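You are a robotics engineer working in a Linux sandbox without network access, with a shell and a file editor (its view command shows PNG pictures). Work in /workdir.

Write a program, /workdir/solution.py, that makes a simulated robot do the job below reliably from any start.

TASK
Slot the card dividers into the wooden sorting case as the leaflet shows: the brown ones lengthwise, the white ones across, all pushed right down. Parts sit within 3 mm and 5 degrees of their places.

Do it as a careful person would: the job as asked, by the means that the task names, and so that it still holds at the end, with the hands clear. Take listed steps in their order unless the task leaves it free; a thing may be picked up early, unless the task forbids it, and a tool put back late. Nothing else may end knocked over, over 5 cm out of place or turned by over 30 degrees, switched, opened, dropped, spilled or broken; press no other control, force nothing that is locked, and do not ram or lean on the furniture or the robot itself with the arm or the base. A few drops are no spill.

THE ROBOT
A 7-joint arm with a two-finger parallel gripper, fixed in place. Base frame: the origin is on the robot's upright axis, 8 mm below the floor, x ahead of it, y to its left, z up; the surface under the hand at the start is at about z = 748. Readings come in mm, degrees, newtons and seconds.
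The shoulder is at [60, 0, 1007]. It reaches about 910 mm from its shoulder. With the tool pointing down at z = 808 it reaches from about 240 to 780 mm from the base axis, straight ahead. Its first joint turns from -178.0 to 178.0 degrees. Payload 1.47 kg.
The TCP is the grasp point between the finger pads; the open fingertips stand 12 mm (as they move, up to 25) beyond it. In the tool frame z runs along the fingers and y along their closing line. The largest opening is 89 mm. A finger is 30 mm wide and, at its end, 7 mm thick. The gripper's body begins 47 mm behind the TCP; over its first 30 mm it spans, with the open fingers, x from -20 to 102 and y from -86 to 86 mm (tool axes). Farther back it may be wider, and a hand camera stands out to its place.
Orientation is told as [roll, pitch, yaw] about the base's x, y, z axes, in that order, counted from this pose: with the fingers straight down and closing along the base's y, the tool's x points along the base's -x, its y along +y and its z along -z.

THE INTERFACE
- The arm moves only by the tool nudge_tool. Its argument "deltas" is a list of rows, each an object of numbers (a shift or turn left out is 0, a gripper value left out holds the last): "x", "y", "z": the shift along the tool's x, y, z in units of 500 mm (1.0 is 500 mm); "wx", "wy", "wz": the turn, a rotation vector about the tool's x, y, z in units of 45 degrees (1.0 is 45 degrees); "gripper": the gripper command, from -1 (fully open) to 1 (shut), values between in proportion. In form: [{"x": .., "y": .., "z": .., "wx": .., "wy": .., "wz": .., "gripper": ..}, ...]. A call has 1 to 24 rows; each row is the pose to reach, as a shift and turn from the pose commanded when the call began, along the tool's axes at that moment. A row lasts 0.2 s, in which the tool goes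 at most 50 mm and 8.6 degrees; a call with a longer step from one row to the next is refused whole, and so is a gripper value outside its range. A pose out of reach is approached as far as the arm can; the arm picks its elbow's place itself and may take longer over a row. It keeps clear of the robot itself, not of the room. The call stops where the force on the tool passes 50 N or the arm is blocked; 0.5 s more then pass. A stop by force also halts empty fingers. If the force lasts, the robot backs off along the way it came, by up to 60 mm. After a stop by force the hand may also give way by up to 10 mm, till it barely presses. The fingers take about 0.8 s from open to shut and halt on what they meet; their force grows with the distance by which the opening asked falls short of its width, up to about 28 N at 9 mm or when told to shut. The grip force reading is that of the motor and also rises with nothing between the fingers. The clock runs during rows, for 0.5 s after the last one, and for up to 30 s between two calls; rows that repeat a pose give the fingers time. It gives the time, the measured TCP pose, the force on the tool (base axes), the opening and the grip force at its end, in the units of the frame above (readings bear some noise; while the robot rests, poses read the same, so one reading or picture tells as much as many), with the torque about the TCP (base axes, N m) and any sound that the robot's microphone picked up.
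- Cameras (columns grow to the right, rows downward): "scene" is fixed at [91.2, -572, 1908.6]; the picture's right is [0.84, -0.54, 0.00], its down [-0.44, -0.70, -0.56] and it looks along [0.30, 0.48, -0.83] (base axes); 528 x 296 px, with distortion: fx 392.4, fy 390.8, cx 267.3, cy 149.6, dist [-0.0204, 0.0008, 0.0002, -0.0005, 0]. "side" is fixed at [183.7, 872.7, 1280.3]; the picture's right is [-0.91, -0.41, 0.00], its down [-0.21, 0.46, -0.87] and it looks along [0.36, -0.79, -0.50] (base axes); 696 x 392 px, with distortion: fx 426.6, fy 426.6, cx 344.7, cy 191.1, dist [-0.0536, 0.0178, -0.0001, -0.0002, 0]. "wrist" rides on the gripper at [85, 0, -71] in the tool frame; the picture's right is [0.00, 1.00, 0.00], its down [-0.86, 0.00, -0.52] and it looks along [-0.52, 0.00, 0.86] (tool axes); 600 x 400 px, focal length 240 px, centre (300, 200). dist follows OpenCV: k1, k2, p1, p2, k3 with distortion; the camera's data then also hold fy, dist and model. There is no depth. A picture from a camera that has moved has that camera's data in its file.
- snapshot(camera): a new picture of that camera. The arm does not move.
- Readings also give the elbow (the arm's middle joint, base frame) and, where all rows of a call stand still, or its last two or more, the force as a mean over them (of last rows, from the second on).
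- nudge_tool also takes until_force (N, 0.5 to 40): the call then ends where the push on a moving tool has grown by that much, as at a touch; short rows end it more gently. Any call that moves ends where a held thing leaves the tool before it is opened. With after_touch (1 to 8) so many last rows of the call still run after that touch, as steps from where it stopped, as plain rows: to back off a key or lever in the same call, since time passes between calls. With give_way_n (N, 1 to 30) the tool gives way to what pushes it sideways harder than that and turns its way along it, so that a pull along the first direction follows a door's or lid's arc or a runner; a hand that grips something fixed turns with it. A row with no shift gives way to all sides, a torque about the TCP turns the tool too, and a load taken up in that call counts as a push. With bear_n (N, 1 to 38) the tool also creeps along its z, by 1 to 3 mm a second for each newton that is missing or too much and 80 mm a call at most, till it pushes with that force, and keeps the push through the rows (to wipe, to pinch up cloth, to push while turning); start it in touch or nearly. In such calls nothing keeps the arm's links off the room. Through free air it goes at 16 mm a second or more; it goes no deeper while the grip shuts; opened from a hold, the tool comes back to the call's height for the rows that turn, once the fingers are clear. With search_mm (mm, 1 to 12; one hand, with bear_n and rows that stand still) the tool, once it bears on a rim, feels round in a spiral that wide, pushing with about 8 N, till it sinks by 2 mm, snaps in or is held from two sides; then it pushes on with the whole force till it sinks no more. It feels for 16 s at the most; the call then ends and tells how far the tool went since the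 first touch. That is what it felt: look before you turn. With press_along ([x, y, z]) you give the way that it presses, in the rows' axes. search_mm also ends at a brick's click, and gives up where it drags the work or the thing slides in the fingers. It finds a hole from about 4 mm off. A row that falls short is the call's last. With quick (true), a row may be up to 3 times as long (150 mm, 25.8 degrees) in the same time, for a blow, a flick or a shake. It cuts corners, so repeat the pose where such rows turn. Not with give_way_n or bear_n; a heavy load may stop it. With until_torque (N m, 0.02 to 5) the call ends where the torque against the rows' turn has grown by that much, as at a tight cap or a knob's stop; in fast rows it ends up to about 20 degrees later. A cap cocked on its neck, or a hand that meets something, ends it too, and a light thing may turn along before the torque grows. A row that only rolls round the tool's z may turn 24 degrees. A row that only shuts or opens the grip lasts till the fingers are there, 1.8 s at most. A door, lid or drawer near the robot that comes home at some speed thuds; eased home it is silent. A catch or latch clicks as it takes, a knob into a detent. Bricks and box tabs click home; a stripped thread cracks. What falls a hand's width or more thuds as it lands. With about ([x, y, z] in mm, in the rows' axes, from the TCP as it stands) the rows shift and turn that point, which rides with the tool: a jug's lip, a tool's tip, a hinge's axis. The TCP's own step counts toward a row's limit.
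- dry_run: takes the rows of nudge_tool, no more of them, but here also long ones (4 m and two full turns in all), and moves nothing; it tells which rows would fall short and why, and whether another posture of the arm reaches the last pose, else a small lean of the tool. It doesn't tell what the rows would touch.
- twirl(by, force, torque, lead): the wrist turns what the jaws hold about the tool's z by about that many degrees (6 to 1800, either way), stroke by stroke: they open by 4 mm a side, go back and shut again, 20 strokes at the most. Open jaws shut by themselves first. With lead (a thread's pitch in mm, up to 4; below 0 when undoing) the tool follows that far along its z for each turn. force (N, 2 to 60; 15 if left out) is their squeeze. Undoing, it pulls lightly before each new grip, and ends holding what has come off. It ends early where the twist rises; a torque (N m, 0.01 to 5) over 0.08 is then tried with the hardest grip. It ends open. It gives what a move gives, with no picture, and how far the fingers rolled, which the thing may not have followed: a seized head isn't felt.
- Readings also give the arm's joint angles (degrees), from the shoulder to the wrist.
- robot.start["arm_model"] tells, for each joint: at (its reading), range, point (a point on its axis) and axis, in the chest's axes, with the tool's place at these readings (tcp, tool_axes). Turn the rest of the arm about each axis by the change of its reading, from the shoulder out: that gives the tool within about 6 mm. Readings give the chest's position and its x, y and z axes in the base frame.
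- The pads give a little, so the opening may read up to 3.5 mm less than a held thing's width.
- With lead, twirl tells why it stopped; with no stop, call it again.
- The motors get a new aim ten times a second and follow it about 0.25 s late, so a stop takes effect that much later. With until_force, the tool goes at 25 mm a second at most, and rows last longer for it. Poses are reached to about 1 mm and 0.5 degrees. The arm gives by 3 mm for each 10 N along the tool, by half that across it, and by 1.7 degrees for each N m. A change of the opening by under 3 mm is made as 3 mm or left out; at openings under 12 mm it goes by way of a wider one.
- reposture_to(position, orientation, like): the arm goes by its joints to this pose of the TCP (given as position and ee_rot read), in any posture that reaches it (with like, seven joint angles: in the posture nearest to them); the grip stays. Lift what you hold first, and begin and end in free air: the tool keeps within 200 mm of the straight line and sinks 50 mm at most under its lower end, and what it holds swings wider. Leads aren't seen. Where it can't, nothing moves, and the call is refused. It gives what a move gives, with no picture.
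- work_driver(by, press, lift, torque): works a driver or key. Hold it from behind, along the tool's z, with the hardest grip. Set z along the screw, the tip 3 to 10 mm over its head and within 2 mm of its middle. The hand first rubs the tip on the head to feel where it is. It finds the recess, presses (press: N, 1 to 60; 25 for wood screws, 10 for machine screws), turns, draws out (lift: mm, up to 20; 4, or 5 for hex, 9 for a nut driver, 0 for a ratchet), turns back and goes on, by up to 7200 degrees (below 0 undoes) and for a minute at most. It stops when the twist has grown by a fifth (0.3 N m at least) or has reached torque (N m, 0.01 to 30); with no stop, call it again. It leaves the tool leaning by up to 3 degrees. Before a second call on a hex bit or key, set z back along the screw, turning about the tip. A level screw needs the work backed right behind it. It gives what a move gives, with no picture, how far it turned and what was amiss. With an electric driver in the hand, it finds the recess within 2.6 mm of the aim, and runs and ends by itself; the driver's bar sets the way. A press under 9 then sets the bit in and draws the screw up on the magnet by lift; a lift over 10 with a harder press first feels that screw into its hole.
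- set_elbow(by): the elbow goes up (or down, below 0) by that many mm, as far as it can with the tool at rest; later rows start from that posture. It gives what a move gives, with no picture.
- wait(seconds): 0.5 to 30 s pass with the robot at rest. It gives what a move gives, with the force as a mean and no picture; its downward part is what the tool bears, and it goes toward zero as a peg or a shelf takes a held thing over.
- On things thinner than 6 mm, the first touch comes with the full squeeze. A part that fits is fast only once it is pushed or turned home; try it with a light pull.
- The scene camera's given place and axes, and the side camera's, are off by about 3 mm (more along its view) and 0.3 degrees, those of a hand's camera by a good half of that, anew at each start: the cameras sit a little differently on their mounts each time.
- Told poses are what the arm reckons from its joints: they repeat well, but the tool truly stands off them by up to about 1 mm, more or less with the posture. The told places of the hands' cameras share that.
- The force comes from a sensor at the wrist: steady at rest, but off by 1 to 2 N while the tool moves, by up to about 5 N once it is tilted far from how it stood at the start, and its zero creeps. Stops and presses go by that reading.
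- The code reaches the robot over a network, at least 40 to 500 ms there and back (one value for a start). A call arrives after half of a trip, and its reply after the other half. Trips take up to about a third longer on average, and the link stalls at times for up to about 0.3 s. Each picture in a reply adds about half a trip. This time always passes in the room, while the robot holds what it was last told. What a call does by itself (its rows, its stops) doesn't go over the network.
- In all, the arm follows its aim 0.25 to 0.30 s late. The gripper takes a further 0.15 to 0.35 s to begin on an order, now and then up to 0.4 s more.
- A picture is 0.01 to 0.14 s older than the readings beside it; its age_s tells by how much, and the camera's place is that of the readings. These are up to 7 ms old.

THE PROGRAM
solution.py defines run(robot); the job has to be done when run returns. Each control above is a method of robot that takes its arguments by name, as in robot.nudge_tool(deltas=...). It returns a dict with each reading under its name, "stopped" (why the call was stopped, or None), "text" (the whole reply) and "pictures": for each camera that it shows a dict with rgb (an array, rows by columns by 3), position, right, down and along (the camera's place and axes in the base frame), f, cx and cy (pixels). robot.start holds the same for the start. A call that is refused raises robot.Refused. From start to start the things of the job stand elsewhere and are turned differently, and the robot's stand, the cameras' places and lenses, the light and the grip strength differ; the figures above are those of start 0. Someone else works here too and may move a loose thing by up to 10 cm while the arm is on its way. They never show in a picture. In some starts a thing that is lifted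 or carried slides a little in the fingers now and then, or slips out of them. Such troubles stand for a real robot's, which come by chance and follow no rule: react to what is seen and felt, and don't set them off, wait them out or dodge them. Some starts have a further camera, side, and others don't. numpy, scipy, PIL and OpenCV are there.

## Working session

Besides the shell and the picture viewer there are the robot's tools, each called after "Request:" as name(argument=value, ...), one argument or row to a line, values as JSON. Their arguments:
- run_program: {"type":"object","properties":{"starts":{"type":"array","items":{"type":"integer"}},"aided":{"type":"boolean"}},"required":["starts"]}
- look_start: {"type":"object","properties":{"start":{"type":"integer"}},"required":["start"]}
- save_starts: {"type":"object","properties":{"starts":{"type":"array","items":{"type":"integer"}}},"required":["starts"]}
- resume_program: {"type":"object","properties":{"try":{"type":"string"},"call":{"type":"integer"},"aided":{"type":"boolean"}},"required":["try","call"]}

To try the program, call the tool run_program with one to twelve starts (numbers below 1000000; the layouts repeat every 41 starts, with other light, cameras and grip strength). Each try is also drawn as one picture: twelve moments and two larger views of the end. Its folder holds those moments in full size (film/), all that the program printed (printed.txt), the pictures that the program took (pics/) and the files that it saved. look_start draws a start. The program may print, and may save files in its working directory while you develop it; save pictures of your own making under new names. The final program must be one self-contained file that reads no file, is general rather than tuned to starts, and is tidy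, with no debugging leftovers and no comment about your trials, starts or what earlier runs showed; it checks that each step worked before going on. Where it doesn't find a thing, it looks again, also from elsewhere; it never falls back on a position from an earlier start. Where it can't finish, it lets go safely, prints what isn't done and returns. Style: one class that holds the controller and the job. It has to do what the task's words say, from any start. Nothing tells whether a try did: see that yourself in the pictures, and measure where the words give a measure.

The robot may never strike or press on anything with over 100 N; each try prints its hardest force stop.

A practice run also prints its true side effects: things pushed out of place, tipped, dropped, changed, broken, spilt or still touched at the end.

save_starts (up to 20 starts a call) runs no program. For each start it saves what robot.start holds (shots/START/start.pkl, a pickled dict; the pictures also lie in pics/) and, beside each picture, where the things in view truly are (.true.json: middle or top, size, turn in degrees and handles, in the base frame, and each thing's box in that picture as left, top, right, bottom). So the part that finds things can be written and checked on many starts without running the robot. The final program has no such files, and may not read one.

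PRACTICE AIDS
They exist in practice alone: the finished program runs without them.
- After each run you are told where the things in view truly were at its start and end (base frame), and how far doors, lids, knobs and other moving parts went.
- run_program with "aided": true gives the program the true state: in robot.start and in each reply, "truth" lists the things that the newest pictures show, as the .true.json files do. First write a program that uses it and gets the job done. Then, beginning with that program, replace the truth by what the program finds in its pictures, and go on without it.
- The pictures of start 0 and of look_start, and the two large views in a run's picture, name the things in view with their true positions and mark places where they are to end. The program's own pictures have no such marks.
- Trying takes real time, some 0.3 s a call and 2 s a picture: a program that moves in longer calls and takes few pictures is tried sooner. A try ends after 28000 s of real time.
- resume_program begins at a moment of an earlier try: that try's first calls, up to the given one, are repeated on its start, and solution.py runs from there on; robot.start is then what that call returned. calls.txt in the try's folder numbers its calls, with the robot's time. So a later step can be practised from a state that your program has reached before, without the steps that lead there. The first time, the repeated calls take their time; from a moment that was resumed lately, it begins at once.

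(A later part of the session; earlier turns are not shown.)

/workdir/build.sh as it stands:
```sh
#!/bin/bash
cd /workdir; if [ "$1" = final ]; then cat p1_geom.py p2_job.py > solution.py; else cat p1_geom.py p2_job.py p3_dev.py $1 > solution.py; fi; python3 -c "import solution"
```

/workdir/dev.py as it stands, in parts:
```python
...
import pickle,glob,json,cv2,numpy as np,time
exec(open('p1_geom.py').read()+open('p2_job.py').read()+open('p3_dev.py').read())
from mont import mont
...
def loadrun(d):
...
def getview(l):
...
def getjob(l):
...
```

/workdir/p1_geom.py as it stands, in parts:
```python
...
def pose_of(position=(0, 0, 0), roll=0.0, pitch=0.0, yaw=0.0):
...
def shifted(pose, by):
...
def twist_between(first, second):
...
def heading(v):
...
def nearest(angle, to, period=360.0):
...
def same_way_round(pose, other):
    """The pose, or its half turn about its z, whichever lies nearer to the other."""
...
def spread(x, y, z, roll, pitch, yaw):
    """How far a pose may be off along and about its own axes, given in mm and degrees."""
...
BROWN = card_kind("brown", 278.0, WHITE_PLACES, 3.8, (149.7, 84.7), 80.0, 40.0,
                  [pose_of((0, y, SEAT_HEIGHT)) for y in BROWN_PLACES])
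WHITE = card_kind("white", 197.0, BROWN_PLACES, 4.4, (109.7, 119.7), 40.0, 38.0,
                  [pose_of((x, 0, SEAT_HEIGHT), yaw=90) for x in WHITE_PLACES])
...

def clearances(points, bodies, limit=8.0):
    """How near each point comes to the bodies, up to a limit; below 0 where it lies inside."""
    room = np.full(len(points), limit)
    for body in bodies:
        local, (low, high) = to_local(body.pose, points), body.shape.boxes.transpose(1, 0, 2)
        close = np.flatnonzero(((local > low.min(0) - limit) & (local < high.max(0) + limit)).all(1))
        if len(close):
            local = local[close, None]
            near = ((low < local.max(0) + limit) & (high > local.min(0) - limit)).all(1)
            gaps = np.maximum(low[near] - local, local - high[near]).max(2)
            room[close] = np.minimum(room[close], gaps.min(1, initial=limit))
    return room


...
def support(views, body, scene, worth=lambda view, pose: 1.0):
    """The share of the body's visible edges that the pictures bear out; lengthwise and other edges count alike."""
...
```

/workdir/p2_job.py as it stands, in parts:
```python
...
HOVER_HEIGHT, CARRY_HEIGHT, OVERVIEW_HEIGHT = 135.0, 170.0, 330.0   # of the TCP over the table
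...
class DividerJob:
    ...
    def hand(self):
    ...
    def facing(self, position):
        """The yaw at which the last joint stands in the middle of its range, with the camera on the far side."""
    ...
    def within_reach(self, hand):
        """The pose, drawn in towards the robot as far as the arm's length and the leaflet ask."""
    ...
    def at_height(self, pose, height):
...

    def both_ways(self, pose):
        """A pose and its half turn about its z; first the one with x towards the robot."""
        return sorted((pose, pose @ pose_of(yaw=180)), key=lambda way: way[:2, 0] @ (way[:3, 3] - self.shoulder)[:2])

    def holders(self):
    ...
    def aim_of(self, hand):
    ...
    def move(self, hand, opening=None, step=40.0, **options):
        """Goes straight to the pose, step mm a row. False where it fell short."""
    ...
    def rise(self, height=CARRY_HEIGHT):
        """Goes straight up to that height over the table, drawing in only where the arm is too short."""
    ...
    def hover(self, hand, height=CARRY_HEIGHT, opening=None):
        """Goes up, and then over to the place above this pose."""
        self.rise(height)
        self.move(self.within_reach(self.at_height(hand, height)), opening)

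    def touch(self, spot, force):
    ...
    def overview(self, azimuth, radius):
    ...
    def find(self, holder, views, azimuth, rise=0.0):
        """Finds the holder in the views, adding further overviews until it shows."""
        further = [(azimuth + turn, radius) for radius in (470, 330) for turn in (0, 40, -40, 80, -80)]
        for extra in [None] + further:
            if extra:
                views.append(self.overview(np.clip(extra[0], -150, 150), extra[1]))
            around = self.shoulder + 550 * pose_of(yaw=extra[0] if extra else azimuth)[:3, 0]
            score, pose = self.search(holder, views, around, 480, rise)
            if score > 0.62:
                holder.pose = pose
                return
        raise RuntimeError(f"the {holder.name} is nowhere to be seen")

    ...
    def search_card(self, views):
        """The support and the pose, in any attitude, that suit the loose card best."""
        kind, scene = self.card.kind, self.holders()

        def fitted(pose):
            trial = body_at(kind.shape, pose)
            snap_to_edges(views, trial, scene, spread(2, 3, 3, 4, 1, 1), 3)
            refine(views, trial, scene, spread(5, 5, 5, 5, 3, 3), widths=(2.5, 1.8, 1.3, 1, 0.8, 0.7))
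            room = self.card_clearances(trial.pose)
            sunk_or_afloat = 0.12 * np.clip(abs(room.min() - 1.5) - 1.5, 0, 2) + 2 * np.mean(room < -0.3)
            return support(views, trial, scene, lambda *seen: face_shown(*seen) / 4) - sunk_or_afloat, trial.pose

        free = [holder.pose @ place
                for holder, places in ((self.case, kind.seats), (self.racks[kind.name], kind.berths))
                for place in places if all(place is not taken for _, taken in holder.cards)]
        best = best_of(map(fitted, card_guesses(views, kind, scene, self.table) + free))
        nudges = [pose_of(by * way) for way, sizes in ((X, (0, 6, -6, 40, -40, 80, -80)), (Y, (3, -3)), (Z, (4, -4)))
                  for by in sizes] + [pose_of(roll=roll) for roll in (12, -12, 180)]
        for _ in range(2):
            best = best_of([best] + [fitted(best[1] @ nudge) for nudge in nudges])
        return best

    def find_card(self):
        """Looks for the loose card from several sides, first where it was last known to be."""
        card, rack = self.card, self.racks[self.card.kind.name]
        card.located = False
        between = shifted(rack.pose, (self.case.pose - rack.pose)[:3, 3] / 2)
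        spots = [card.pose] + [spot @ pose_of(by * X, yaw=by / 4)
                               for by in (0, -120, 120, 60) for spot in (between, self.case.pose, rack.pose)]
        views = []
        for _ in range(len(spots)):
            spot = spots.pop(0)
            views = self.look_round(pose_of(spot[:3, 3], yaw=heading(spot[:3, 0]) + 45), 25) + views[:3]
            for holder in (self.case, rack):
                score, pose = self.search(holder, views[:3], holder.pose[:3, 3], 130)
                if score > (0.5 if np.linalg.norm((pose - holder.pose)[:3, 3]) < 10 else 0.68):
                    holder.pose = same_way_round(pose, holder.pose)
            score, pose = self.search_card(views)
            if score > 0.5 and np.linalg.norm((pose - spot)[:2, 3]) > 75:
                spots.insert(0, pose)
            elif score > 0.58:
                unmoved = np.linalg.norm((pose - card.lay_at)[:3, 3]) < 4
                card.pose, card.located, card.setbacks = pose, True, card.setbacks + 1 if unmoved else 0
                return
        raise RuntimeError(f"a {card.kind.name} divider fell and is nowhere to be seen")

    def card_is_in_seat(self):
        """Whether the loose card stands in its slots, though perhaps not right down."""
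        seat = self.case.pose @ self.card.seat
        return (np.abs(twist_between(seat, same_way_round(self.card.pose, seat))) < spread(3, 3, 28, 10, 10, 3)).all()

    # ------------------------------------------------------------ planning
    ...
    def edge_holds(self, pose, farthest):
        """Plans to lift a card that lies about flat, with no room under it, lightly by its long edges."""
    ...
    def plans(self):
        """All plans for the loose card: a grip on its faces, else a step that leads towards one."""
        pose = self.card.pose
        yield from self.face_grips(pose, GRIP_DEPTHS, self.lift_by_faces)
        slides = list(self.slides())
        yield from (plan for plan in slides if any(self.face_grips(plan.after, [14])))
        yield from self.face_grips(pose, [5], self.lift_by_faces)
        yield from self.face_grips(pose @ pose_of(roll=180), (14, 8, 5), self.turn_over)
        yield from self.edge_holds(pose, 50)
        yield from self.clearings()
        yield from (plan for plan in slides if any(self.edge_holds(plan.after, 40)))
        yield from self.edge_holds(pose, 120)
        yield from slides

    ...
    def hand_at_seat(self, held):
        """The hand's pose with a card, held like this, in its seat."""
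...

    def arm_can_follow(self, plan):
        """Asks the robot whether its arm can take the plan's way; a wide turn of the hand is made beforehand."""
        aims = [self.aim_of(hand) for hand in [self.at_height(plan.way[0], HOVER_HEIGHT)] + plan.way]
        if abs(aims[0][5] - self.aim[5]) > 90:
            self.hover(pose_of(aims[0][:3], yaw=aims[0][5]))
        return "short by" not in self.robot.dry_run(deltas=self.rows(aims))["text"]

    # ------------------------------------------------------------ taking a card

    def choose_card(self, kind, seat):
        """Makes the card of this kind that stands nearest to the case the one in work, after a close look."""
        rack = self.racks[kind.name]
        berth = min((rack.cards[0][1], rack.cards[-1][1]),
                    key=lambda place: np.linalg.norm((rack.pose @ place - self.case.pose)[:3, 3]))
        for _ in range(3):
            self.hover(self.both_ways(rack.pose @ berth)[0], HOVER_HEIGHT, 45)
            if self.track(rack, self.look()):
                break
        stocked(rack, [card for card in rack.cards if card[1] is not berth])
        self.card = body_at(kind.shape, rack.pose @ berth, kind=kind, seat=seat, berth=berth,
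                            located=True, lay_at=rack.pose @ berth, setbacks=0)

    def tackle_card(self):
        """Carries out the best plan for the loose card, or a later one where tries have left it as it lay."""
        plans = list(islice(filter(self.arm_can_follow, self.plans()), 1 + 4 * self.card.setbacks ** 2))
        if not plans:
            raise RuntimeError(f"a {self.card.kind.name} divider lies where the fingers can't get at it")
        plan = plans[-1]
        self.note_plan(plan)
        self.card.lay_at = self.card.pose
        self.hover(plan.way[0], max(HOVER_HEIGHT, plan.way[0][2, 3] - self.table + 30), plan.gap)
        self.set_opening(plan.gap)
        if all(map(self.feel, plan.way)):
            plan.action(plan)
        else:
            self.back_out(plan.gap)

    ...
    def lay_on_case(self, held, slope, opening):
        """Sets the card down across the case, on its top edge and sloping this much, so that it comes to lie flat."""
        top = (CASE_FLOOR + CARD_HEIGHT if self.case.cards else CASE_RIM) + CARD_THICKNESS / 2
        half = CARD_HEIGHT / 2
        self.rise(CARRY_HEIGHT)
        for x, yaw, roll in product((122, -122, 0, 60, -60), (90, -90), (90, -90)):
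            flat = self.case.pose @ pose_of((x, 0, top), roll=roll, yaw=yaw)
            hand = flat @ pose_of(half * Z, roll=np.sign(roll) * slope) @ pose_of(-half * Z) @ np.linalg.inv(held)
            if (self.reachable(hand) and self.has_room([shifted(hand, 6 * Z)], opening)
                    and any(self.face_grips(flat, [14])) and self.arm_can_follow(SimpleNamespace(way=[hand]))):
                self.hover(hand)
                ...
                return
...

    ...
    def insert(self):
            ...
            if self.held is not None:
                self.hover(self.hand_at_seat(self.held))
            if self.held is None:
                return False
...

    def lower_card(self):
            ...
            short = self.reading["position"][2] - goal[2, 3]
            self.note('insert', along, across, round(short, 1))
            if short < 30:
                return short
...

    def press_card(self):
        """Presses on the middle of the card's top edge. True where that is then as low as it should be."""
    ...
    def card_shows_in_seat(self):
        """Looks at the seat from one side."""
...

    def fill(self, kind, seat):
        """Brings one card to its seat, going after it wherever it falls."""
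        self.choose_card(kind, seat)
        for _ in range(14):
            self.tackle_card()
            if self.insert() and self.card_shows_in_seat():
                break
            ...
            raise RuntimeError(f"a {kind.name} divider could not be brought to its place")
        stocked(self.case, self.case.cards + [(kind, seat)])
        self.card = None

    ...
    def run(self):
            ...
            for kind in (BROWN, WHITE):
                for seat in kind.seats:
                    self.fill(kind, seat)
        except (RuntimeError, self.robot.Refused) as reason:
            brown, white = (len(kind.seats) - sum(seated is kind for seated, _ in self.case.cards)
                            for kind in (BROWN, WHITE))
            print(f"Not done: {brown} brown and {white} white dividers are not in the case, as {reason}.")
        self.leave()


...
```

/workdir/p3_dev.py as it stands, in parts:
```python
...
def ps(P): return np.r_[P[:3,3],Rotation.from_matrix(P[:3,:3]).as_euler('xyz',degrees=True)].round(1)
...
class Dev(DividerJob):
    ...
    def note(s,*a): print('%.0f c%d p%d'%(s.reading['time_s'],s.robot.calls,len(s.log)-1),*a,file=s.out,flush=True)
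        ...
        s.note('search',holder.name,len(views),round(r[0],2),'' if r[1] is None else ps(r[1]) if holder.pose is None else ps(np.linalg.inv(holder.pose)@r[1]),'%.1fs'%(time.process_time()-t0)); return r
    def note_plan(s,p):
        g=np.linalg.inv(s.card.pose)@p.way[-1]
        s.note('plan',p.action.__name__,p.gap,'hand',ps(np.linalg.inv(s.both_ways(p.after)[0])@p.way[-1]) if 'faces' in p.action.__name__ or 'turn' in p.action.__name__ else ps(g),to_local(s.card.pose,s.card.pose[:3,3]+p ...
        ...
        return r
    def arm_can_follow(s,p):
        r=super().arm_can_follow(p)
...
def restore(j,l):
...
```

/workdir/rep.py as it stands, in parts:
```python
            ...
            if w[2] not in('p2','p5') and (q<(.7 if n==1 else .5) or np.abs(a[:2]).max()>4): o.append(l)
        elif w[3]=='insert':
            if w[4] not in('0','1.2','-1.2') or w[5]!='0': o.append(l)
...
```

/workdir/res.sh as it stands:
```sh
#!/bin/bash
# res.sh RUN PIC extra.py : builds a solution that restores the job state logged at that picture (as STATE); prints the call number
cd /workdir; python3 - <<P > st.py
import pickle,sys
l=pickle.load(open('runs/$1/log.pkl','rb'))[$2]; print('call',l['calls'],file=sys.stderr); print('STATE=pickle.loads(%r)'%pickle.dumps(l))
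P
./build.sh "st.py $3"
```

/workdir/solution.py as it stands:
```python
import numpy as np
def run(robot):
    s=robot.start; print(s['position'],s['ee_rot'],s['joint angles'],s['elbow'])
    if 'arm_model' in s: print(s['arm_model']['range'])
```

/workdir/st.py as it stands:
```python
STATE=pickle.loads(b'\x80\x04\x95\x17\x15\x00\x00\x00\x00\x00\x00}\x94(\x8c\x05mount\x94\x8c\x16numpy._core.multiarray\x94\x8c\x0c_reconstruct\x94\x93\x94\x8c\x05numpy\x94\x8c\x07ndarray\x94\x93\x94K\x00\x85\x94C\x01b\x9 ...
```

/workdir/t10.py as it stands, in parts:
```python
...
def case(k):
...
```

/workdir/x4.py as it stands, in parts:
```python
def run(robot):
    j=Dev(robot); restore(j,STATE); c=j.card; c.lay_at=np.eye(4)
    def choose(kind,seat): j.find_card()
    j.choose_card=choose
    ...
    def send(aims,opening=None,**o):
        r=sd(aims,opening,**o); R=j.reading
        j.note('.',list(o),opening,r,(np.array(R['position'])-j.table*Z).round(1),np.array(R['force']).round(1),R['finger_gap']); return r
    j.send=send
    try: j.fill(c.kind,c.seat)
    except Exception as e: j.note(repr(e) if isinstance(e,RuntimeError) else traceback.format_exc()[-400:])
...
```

View /workdir/m1.png

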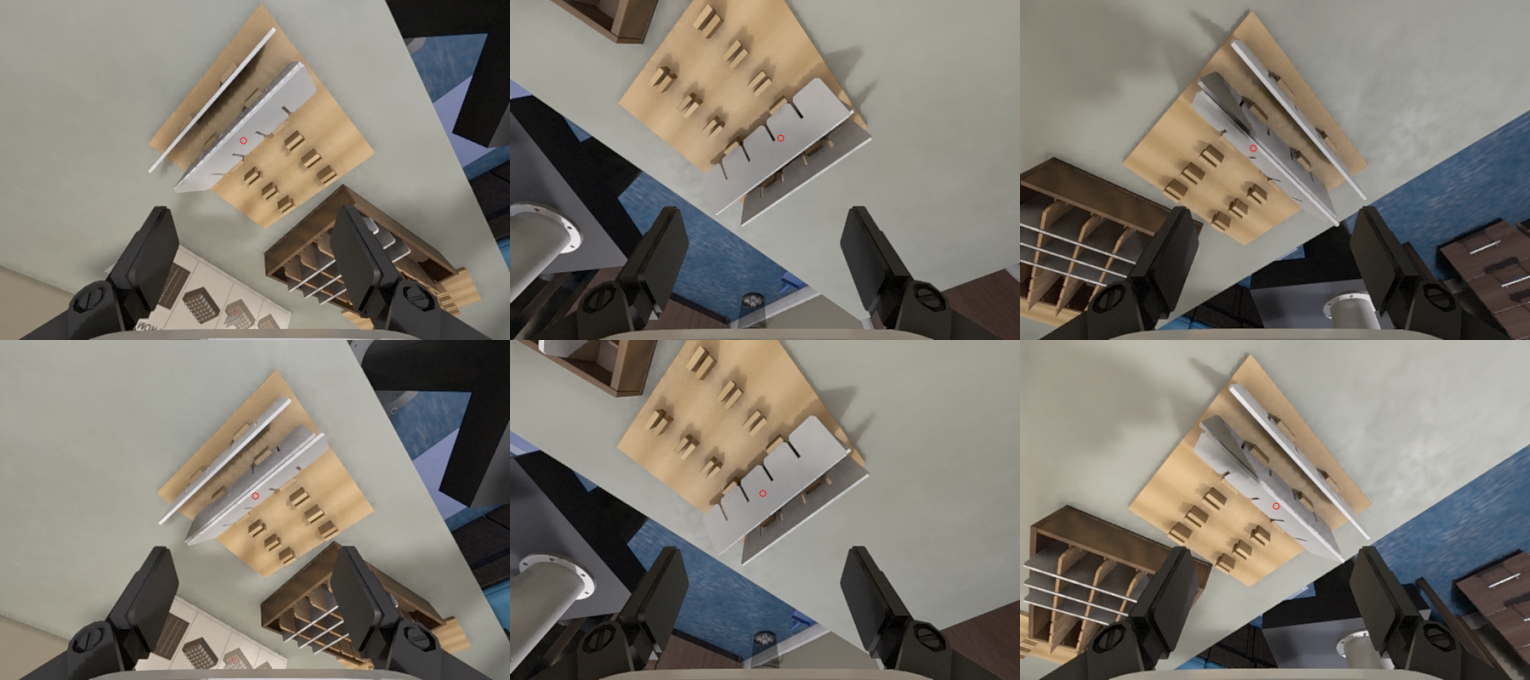

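```bash
cd /workdir && python3 - <<'P'
s=open('p2_job.py').read()
def rep(a,b):
    global s
    assert s.count(a)==1,a
    s=s.replace(a,b)
rep('''        """Goes up, and then over to the place above this pose."""
        self.rise(height)
        self.move(self.within_reach(self.at_height(hand, height)), opening)
''','''        """Goes up, and then over to the place above this pose. It leans far only on the spot, or the wrist flips."""
        self.rise(height)
        goal = self.within_reach(self.at_height(hand, height))
        for _ in range(2):
            for pose in (self.hand(), goal):
                if self.upright(pose)[:3, 2] @ pose[:3, 2] < 0.88:
                    self.move(self.within_reach(self.upright(pose)), opening)
                if self.reading["joint angles"][5] < 0:
                    self.untwist()
            if self.move(goal, opening) or self.reading["stopped"] or np.abs(self.aim - self.aim_of(goal)).max() < 8:
                return
            self.untwist()
        raise RuntimeError("the arm can't reach far enough")

    def untwist(self):
        """Brings the arm back into the posture that it started in, high over the table."""
        for _ in range(8):
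            self.rise(OVERVIEW_HEIGHT + 60)
        azimuth = heading(self.aim[:3] - self.shoulder)
        place = self.at_height(pose_of(self.shoulder, yaw=azimuth) @ pose_of(450 * X), OVERVIEW_HEIGHT + 60)[:3, 3]
        self.reading = self.robot.reposture_to(position=place.tolist(), orientation=[0, 0, nearest(azimuth - 180, 0)],
                                               like=[azimuth, *self.robot.start["joint angles"][1:6], 0])
        self.aim = np.r_[place, 0, 0, azimuth - 180]
''')
rep('''    def both_ways(self, pose):''','''    def upright(self, hand):
        """The pose turned on the spot so that the held card, or else the hand, stands upright."""
        held = np.eye(4) if self.held is None else self.held
        level = pose_of(yaw=heading((hand @ held)[:3, 0])) @ np.linalg.inv(held)
        return shifted(level, (hand - level)[:3, 3])

    def both_ways(self, pose):''')
rep("for radius in (470, 330) for turn in (0, 40, -40, 80, -80)]","for radius in (520, 420) for turn in (0, 25, -25, 50, -50)]")
rep("self.overview(np.clip(extra[0], -150, 150), extra[1])","self.overview(*extra)")
rep('''                if score > (0.5 if np.linalg.norm((pose - holder.pose)[:3, 3]) < 10 else 0.68):
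''','''                if score > max(0.45, support(views[:3], holder, self.holders())
                               + np.interp(np.linalg.norm((pose - holder.pose)[:3, 3]), (0, 20), (0, 0.15))):
''')
rep('''        """Whether the loose card stands in its slots, though perhaps not right down."""
        seat = self.case.pose @ self.card.seat
        return (np.abs(twist_between(seat, same_way_round(self.card.pose, seat))) < spread(3, 3, 28, 10, 10, 3)).all()
''','''        """Whether the loose card stands in a free seat, though perhaps not right down; that then becomes its own."""
        for seat in free_places(self.case, self.card.kind.seats):
            pose = self.case.pose @ seat
            if (np.abs(twist_between(pose, same_way_round(self.card.pose, pose))) < spread(3, 3, 28, 10, 5, 3)).all():
                self.card.seat = seat
                return True
        return False
''')
rep('''        free = [holder.pose @ place
                for holder, places in ((self.case, kind.seats), (self.racks[kind.name], kind.berths))
                for place in places if all(place is not taken for _, taken in holder.cards)]
''','''        free = [holder.pose @ place
                for holder, places in ((self.case, kind.seats), (self.racks[kind.name], kind.berths))
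                for place in free_places(holder, places)]
''')
rep("pose_of((x, 0, top), roll=roll, yaw=yaw)","pose_of((x, 12, top), roll=roll, yaw=yaw)")
rep("""                self.hover(self.hand_at_seat(self.held))
""","""                self.hover(self.hand_at_seat(self.held) @ pose_of(20 * X))
""")
rep("self.edge_holds(plan.after, 40)","self.edge_holds(plan.after, 30)")
rep('''    def choose_card(self, kind, seat):''','''    def choose_card(self, kind):''')
rep('''        rack = self.racks[kind.name]
        berth = min(''','''        rack, seat = self.racks[kind.name], free_places(self.case, kind.seats)[0]
        berth = min(''')
rep('''    def fill(self, kind, seat):
        """Brings one card to its seat, going after it wherever it falls."""
        self.choose_card(kind, seat)
''','''    def fill(self, kind):
        """Brings one card to the next free seat, going after it wherever it falls."""
        self.choose_card(kind)
''')
rep("self.case.cards + [(kind, seat)]","self.case.cards + [(kind, self.card.seat)]")
rep('''                for seat in kind.seats:
                    self.fill(kind, seat)
''','''                for _ in kind.seats:
                    self.fill(kind)
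''')
rep('''            brown, white = (len(kind.seats) - sum(seated is kind for seated, _ in self.case.cards)
                            for kind in (BROWN, WHITE))
''','''            brown, white = (len(free_places(self.case, kind.seats)) for kind in (BROWN, WHITE))
''')
open('p2_job.py','w').write(s)
s=open('p1_geom.py').read()
rep('''def clearances(points''','''def free_places(holder, places):
    return [place for place in places if all(place is not taken for _, taken in holder.cards)]


def clearances(points''')
open('p1_geom.py','w').write(s)
s=open('x4.py').read()
s=s.replace("def choose(kind,seat)","def choose(kind)").replace("j.fill(c.kind,c.seat)","j.fill(c.kind)").replace("R['finger_gap'])","R['finger_gap'],np.round(R['joint angles']))")
open('x4.py','w').write(s)
s=open('p3_dev.py').read()
s=s.replace("    def arm_can_follow(s,p):","""    def untwist(s):
        a=np.round(s.reading['joint angles']); super().untwist(); s.note('UNTWIST',a,np.round(s.reading['joint angles']),s.reading['stopped'])
    def choose_card(s,k):
        super().choose_card(k); a=np.round(s.reading['joint angles'])
        if abs(a[2])>30 or abs(a[4])>30: s.note('JOINTS',a)
    def arm_can_follow(s,p):""")
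open('p3_dev.py','w').write(s)
P
python3 - <<'P'
from dev import *
L=loadrun('runs/024_start29'); l=L[53]; j=getjob(L[52])
j.card.pose=pose_of((513,131,792),roll=42,yaw=36)
vs=[getview(x) for x in L[50:53]]; q,P=j.search_card(vs); j.card.pose=P; print(q,ps(P))
from collections import Counter
pl=list(islice(j.plans(),60)); print([(p.action.__name__,round(np.linalg.norm(p.travel)) if hasattr(p,'travel') else '') for p in pl][:24])
P
./res.sh 024_start31 94 x4.py
```

```text
0.8059529148999202 [514.4 131.5 794.3  41.7  -0.4  36.1]
[('push', 36), ('push', 36), ('push', 51), ('push', 51), ('push', 66), ('push', 66), ('lift_by_edges', ''), ('lift_by_edges', ''), ('lift_by_edges', ''), ('lift_by_edges', ''), ('lift_by_edges', ''), ('lift_by_edges', ''), ('make_room', 36), ('make_room', 36), ('make_room', 36), ('make_room', 36), ('make_room', 36), ('make_room', 36), ('make_room', 36), ('make_room', 36), ('make_room', 36), ('make_room', 36), ('make_room', 36), ('make_room', 36)]call 675
```

Request:
resume_program(
  try="024_start31",
  call=675,
  aided=true,
)

```text
start 31: the program ran to its end; ended at 1324 s after 51 calls; force stops 0; side effects: none; picture: runs/026_start31/film.png
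truly, at the start (base frame, mm): wooden sorting case middle [518.0, 346.0, 771.0], turned -54.0 degrees; long divider middle [297.0, 646.0, 785.0], turned 43.0 degrees; long divider middle [324.0, 617.0, 785.0], turned 43.0 degrees; long divider middle [352.0, 588.0, 785.0], turned 43.0 degrees; long divider middle [379.0, 559.0, 785.0], turned 43.0 degrees; short divider middle [657.0, 194.0, 785.0], turned 31.0 degrees; short divider middle [676.0, 161.0, 785.0], turned 31.0 degrees; short divider middle [696.0, 129.0, 785.0], turned 31.0 degrees; short divider middle [716.0, 96.0, 785.0], turned 31.0 degrees; short divider middle [735.0, 64.0, 785.0], turned 31.0 degrees; short divider middle [755.0, 31.0, 785.0], turned 31.0 degrees; short divider rack middle [706.0, 112.0, 760.0], turned -59.0 degrees
truly, at the end (base frame, mm): wooden sorting case middle [527.0, 334.0, 771.0], turned -55.0 degrees; long divider middle [576.0, 366.0, 783.0], turned 125.0 degrees; long divider middle [544.0, 344.0, 783.0], turned 125.0 degrees; long divider middle [511.0, 321.0, 783.0], turned 125.0 degrees; long divider middle [478.0, 298.0, 783.0], turned -55.0 degrees; short divider middle [585.0, 250.0, 783.0], turned 34.0 degrees; short divider middle [562.0, 283.0, 783.0], turned 35.0 degrees; short divider middle [538.0, 316.0, 783.0], turned 34.0 degrees; short divider middle [516.0, 349.0, 783.0], turned 34.0 degrees; short divider middle [736.0, 63.0, 785.0], turned 31.0 degrees; short divider middle [755.0, 30.0, 785.0], turned 31.0 degrees; long divider rack middle [325.0, 634.0, 760.0], turned -48.0 degrees; divider leaflet middle [789.0, 525.0, 878.0], turned -60.0 degrees; short divider rack middle [707.0, 111.0, 760.0], turned -59.0 degrees
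```

```bash
cd /workdir && python3 rep.py 026; grep -A22 plan runs/026_start31/dev.txt | grep ' \. ' | sed 's/.*\[//' | tr -s ' ' | tr -d '.' | tr '\n' ' '; cat > x5.py <<'P'
def run(robot):
    j=Dev(robot); restore(j,STATE); j.held=None; j.card.lay_at=np.eye(4)
    j.aim[5]=nearest(j.aim[5],j.facing(j.aim[:3]))
    try: j.note(j.press_card(), j.card_shows_in_seat())
    except Exception as e: j.note(traceback.format_exc()[-400:])
P
./res.sh 024_start31 98 x5.py
```

```text
026_start31 low 0.76 w 0.87 [48 60 15] | w 0.89 [48 61 15] | faces 14.0 [100.4 -10.6 30 0 25 0] | END 8 nofollow 0
-38 16 55 120 -17 52 -54] -40 44 68 155 28 -71 -98] -40 44 68 155 28 -71 -98] -30 60 51 149 14 -81 -98] -28 62 49 143 13 -78 -99] -27 62 49 143 13 -79 -99]  -30 60 50 144 14 -77 -100] -30 61 50 144 14 -77 -99] -39 44 65 150 27 -67 -99] -44 35 72 151 32 -60 -98] -101 -13 106 126 48 45 -85] -116 13 153 148 -19 19 18] -116 13 153 148 -19 19 18] -113 4 150 146 -13 13 14] -111 -3 149 148 -1 4 6] -114 -7 154 148 6 1 -0] -114 -7 154 148 6 1 0] -107 9 142 151 -26 12 24] -107 9 142 151 -27 13 24] call 698
```

Request:
resume_program(
  try="024_start31",
  call=704,
  aided=true,
)

```text
start 31: the program crashed; ended at 1293 s after 0 calls; force stops 0; side effects: none; picture: runs/027_start31/film.png
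truly, at the start (base frame, mm): wooden sorting case middle [518.0, 346.0, 771.0], turned -54.0 degrees; long divider middle [297.0, 646.0, 785.0], turned 43.0 degrees; long divider middle [324.0, 617.0, 785.0], turned 43.0 degrees; long divider middle [352.0, 588.0, 785.0], turned 43.0 degrees; long divider middle [379.0, 559.0, 785.0], turned 43.0 degrees; short divider middle [657.0, 194.0, 785.0], turned 31.0 degrees; short divider middle [676.0, 161.0, 785.0], turned 31.0 degrees; short divider middle [696.0, 129.0, 785.0], turned 31.0 degrees; short divider middle [716.0, 96.0, 785.0], turned 31.0 degrees; short divider middle [735.0, 64.0, 785.0], turned 31.0 degrees; short divider middle [755.0, 31.0, 785.0], turned 31.0 degrees; short divider rack middle [706.0, 112.0, 760.0], turned -59.0 degrees
truly, at the end (base frame, mm): wooden sorting case middle [527.0, 334.0, 771.0], turned -55.0 degrees; long divider middle [576.0, 366.0, 783.0], turned 125.0 degrees; long divider middle [543.0, 344.0, 783.0], turned 125.0 degrees; long divider middle [511.0, 321.0, 783.0], turned 125.0 degrees; long divider middle [478.0, 298.0, 783.0], turned -55.0 degrees; short divider middle [584.0, 250.0, 783.0], turned 34.0 degrees; short divider middle [562.0, 283.0, 783.0], turned 35.0 degrees; short divider middle [538.0, 316.0, 783.0], turned 34.0 degrees; short divider middle [516.0, 349.0, 783.0], turned 35.0 degrees; short divider middle [736.0, 63.0, 785.0], turned 31.0 degrees; short divider middle [755.0, 30.0, 785.0], turned 31.0 degrees; short divider rack middle [707.0, 112.0, 760.0], turned -59.0 degrees; long divider rack middle [325.0, 634.0, 760.0], turned -48.0 degrees; divider leaflet middle [789.0, 525.0, 878.0], turned -60.0 degrees
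Traceback (most recent call last):
  File "solution.py", line 1380, in run
    j=Dev(robot); restore(j,STATE); j.held=None; j.card.lay_at=np.eye(4)
  File "solution.py", line 1325, in __init__
    s.log=[]; s.out=open('dev.txt','w'); r=Spy(robot); r.job=s; super().__init__(r)
                                                                ~~~~~~~~~~~~~~~~^^^
  File "solution.py", line 684, in __init__
    self.camera = np.linalg.inv(self.hand()) @ make_view(start["pictures"]["wrist"]).told
                                                         ~~~~~~~~~~~~~~~~~^^^^^^^^^
KeyError: 'wrist'
```

```bash
cd /workdir && cat runs/027_start31/dev.txt;  ./res.sh 024_start29 52 x4.py
```

```text
call 404
```

```bash
cd /workdir && tail -8 runs/026_start31/dev.txt | cut -c1-160; python3 - <<'P'
s=open('p2_job.py').read()
def rep(a,b):
    global s
    assert s.count(a)==1,a
    s=s.replace(a,b)
a=s.index("        for _ in range(2):\n            for pose in (self.hand(), goal):"); b=s.index("    def untwist(self):")
s=s[:a]+'''        for retry in (False, True):
            self.pass_upright(self.hand())
            if retry or self.held is None and self.is_twisted():
                self.untwist()
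            self.pass_upright(goal)
            if self.move(goal, opening) or self.reading["stopped"] or np.abs(self.aim - self.aim_of(goal)).max() < 8:
                return
        raise RuntimeError("the arm can't reach far enough")

    def pass_upright(self, hand):
        if self.upright(hand)[:3, 2] @ hand[:3, 2] < 0.88:
            self.move(self.within_reach(self.upright(hand)))

    def is_twisted(self):
        _, _, upper_arm_roll, _, forearm_roll, wrist_bend, _ = self.reading["joint angles"]
        return abs(upper_arm_roll) > 60 or abs(forearm_roll) > 90 or wrist_bend < -30

'''+s[b:]
open('p2_job.py','w').write(s)
P
cat > x5.py <<'P'
def run(robot):
    robot.start['pictures']=robot.snapshot(camera='wrist')['pictures']
    j=Dev(robot); restore(j,STATE); j.held=None; j.card.lay_at=np.eye(4)
    j.aim[5]=nearest(j.aim[5],j.facing(j.aim[:3])); j.robot.start=dict(j.robot.start); j.robot.start['joint angles']=[33.7, 1.4, 3.2, 106.6, -0.1, 72.0, -143.0]
    try: j.note(j.press_card(), j.card_shows_in_seat())
    except Exception as e: j.note(traceback.format_exc()[-400:])
P
./res.sh 024_start31 98 x5.py; python3 -c "
import pickle,glob,numpy as np
a=np.array([pickle.load(open(f,'rb'))['joint angles'] for f in glob.glob('shots/*/start.pkl')]); print(a.min(0),a.max(0))"
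```

```text
1318 c46 p6 . ['until_force'] None False [517.1 348.5  92.9] [ 0.4 -0.5  0.8] 0.0 [-112.  -34.  143.  100.   24.   54.  -43.]
1318 c46 p6 touch 0.8
1319 c47 p6 . [] None True [516.5 348.3 134.9] [ 0.8 -0.5  0. ] 0.0 [-110.  -30.  141.   98.   22.   59.  -42.]
1321 c48 p6 . [] None True [516.5 348.4 168.9] [ 0.6 -0.2 -0.2] 0.0 [-110.  -28.  141.   96.   19.   64.  -40.]
1323 c49 p6 . [] 45 True [482.4 396.8 170.2] [ 0.4 -0.7  0.1] 45.1 [-100.  -30.  135.   94.   24.   65.   -7.]
1324 c50 p6 . [] None True [482.3 396.9 170.1] [ 0.3 -0.7  0.2] 45.1 [-100.  -30.  135.   94.   24.   65.   -7.]
1324 c51 p7 search case 1 0.76 [-0.9 -0.   0.3 -0.  -0.  -0.1] 0.4s
1324 c51 p7 END 8 nofollow 0
[-113.9  -45.7  -59.3   98.1  -34.6   65.4 -148.7] [100.2   1.7  78.8 139.2  44.6  95.8 157.5]call 698
```

Request:
resume_program(
  try="024_start31",
  call=704,
  aided=true,
)

```text
start 31: the program ran to its end; ended at 1314 s after 12 calls; force stops 0; side effects: none; picture: runs/028_start31/film.png
truly, at the start (base frame, mm): wooden sorting case middle [518.0, 346.0, 771.0], turned -54.0 degrees; long divider middle [297.0, 646.0, 785.0], turned 43.0 degrees; long divider middle [324.0, 617.0, 785.0], turned 43.0 degrees; long divider middle [352.0, 588.0, 785.0], turned 43.0 degrees; long divider middle [379.0, 559.0, 785.0], turned 43.0 degrees; short divider middle [657.0, 194.0, 785.0], turned 31.0 degrees; short divider middle [676.0, 161.0, 785.0], turned 31.0 degrees; short divider middle [696.0, 129.0, 785.0], turned 31.0 degrees; short divider middle [716.0, 96.0, 785.0], turned 31.0 degrees; short divider middle [735.0, 64.0, 785.0], turned 31.0 degrees; short divider middle [755.0, 31.0, 785.0], turned 31.0 degrees; short divider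 rack middle [706.0, 112.0, 760.0], turned -59.0 degrees
truly, at the end (base frame, mm): wooden sorting case middle [527.0, 334.0, 771.0], turned -55.0 degrees; long divider middle [576.0, 367.0, 783.0], turned 125.0 degrees; long divider middle [544.0, 344.0, 783.0], turned 125.0 degrees; long divider middle [511.0, 321.0, 783.0], turned 125.0 degrees; long divider middle [478.0, 298.0, 783.0], turned -55.0 degrees; short divider middle [584.0, 250.0, 783.0], turned 34.0 degrees; short divider middle [562.0, 283.0, 783.0], turned 35.0 degrees; short divider middle [538.0, 316.0, 783.0], turned 34.0 degrees; short divider middle [516.0, 349.0, 783.0], turned 35.0 degrees; short divider middle [736.0, 63.0, 785.0], turned 31.0 degrees; short divider middle [755.0, 30.0, 785.0], turned 31.0 degrees; long divider rack middle [325.0, 634.0, 760.0], turned -48.0 degrees; divider leaflet middle [789.0, 525.0, 878.0], turned -60.0 degrees; short divider rack middle [707.0, 112.0, 760.0], turned -59.0 degrees
```

```bash
cd /workdir && cat runs/028_start31/dev.txt;  ./res.sh 024_start29 49 x4.py
```

```text
1301 c2 p-1 UNTWIST [  -1.   12.   49.  122.  150.  -29. -146.] [40. -4. -2. 94. -0. 90.  0.] None
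1309 c6 p-1 touch -0.4
1313 c11 p0 search case 1 0.8 [-0.1  0.4  0.1 -0.  -0.  -0. ] 0.5s
1313 c11 p0 True Truecall 384
```

```bash
cd /workdir && python3 - <<'P'
s=open('p2_job.py').read()
def rep(a,b):
    global s
    assert s.count(a)==1,a
    s=s.replace(a,b)
rep("""like=[azimuth, *self.robot.start["joint angles"][1:6], 0])""","like=[azimuth, 0, 0, 95, 0, 90, 0])")
rep("back into the posture that it started in, high","back into its plain elbow-up posture, high")
open('p2_job.py','w').write(s)
P
./res.sh 024_start29 52 x4.py
```

```text
call 404
```

Request:
resume_program(
  try="024_start29",
  call=404,
  aided=true,
)

```text
start 29: the program ran to its end; ended at 786 s after 53 calls; force stops 0; side effects: none; picture: runs/029_start29/film.png
truly, at the start (base frame, mm): wooden sorting case middle [339.0, 425.0, 767.0], turned -44.0 degrees; long divider middle [145.0, 715.0, 781.0], turned 31.0 degrees; long divider middle [166.0, 681.0, 781.0], turned 31.0 degrees; long divider middle [186.0, 647.0, 781.0], turned 31.0 degrees; long divider middle [206.0, 612.0, 781.0], turned 31.0 degrees; short divider middle [436.0, 237.0, 781.0], turned 36.0 degrees; short divider middle [458.0, 207.0, 781.0], turned 36.0 degrees; short divider middle [481.0, 176.0, 781.0], turned 36.0 degrees; short divider middle [503.0, 145.0, 781.0], turned 36.0 degrees; short divider middle [525.0, 115.0, 781.0], turned 36.0 degrees; short divider middle [548.0, 84.0, 781.0], turned 36.0 degrees; short divider rack middle [492.0, 161.0, 756.0], turned -54.0 degrees
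truly, at the end (base frame, mm): wooden sorting case middle [341.0, 426.0, 767.0], turned -44.0 degrees; long divider middle [383.0, 469.0, 779.0], turned 136.0 degrees; long divider middle [355.0, 441.0, 779.0], turned 136.0 degrees; long divider middle [327.0, 412.0, 779.0], turned 136.0 degrees; long divider middle [299.0, 384.0, 779.0], turned 136.0 degrees; short divider middle [412.0, 356.0, 779.0], turned 46.0 degrees; short divider middle [384.0, 384.0, 779.0], turned 45.0 degrees; short divider middle [355.0, 412.0, 779.0], turned 45.0 degrees; short divider middle [327.0, 441.0, 779.0], turned 46.0 degrees; short divider middle [544.0, 132.0, 781.0], turned 39.0 degrees; short divider middle [568.0, 104.0, 781.0], turned 39.0 degrees; long divider rack middle [175.0, 666.0, 756.0], turned -59.0 degrees; divider leaflet middle [675.0, 524.0, 874.0], turned -57.0 degrees; short divider rack middle [508.0, 178.0, 756.0], turned -51.0 degrees
```

```bash
cd /workdir && python3 rep.py 029
```

```text
029_start29 low 0.78 w 0.75 [50 -42 0] | push 0 [111.4 -18.9 9 0.4 41.9 -90] [-36 0 0] | w 0.82 [51 35 0] | faces 14.0 [-80 25 44.9 0 0 0] | END 8 nofollow 0
```

```bash
cd /workdir && python3 - <<'P'
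s=open('p2_job.py').read()
def rep(a,b):
    global s
    assert s.count(a)==1,a
    s=s.replace(a,b)
rep('''        """Carries out the best plan for the loose card, or a later one where tries have left it as it lay."""
        plans = list(islice(filter(self.arm_can_follow, self.plans()), 1 + 4 * self.card.setbacks ** 2))
        if not plans:
            raise RuntimeError(f"a {self.card.kind.name} divider lies where the fingers can't get at it")
        plan = plans[-1]
        self.note_plan(plan)
''','''        """Feels in along the plan's way and acts, or backs out where the fingers meet something."""
''')
rep("    def tackle_card(self):","    def carry_out(self, plan):")
rep("            self.tackle_card()\n","            self.carry_out(self.best_plan())\n")
rep('''    # ------------------------------------------------------------ taking a card
''','''    def best_plan(self):
        """The first plan that the arm can follow, or a later one where tries have left the card as it lay."""
        plans = list(islice(filter(self.arm_can_follow, self.plans()), 1 + 4 * self.card.setbacks ** 2))
        if not plans:
            raise RuntimeError(f"a {self.card.kind.name} divider lies where the fingers can't get at it")
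        return plans[-1]

    # ------------------------------------------------------------ taking a card
''')
rep("            self.note('insert', along, across, round(short, 1))\n","")
open('p2_job.py','w').write(s)
s=open('p3_dev.py').read()
rep("    def note_plan(s,p):\n","""    def best_plan(s):
        p=super().best_plan(); s.note_plan(p); return p
    def lower_card(s):
        s.stops=[]; r=super().lower_card(); s.note('lowered',None if r is None else round(r,1),s.stops); return r
    def feel(s,hand,step=5.0,**k):
        r=super().feel(hand,step,**k)
        if step==3.3: s.stops.append(round(s.reading['position'][2]-hand[2,3]-9))
        return r
    def note_plan(s,p):
""")
s=s.replace("def feel(s,hand,step=5.0,**k):\n        r=super().feel(hand,step,**k)","def feel(s,hand,step=5.0,*a,**k):\n        r=super().feel(hand,step,*a,**k)")
open('p3_dev.py','w').write(s)
s=open('x4.py').read()
s=s.replace("tackle_card","best_plan").replace("        t()\n","        return t()\n"); open('x4.py','w').write(s)
s=open('rep.py').read()
rep("""        elif w[3]=='insert':""","""        elif w[3]=='lowered':
            if len(w)>6 or w[4]=='None' or abs(float(w[4]))>1.5: o.append(l)
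        elif w[3]=='insert':""")
open('rep.py','w').write(s)
P
./build.sh; ls runs/024_start30 runs/024_start30/film; head -c 300 runs/024_start30/printed.txt
```

```text
runs/024_start30:
calls.txt
dev.txt
film
film.png
log.pkl
pics
printed.txt
solution.py

runs/024_start30/film:
00_0s.png
01_50s.png
02_88s.png
03_135s.png
04_201s.png
05_278s.png
06_436s.png
07_613s.png
08_798s.png
09_933s.png
10_1102s.png
11_1231s.png
```

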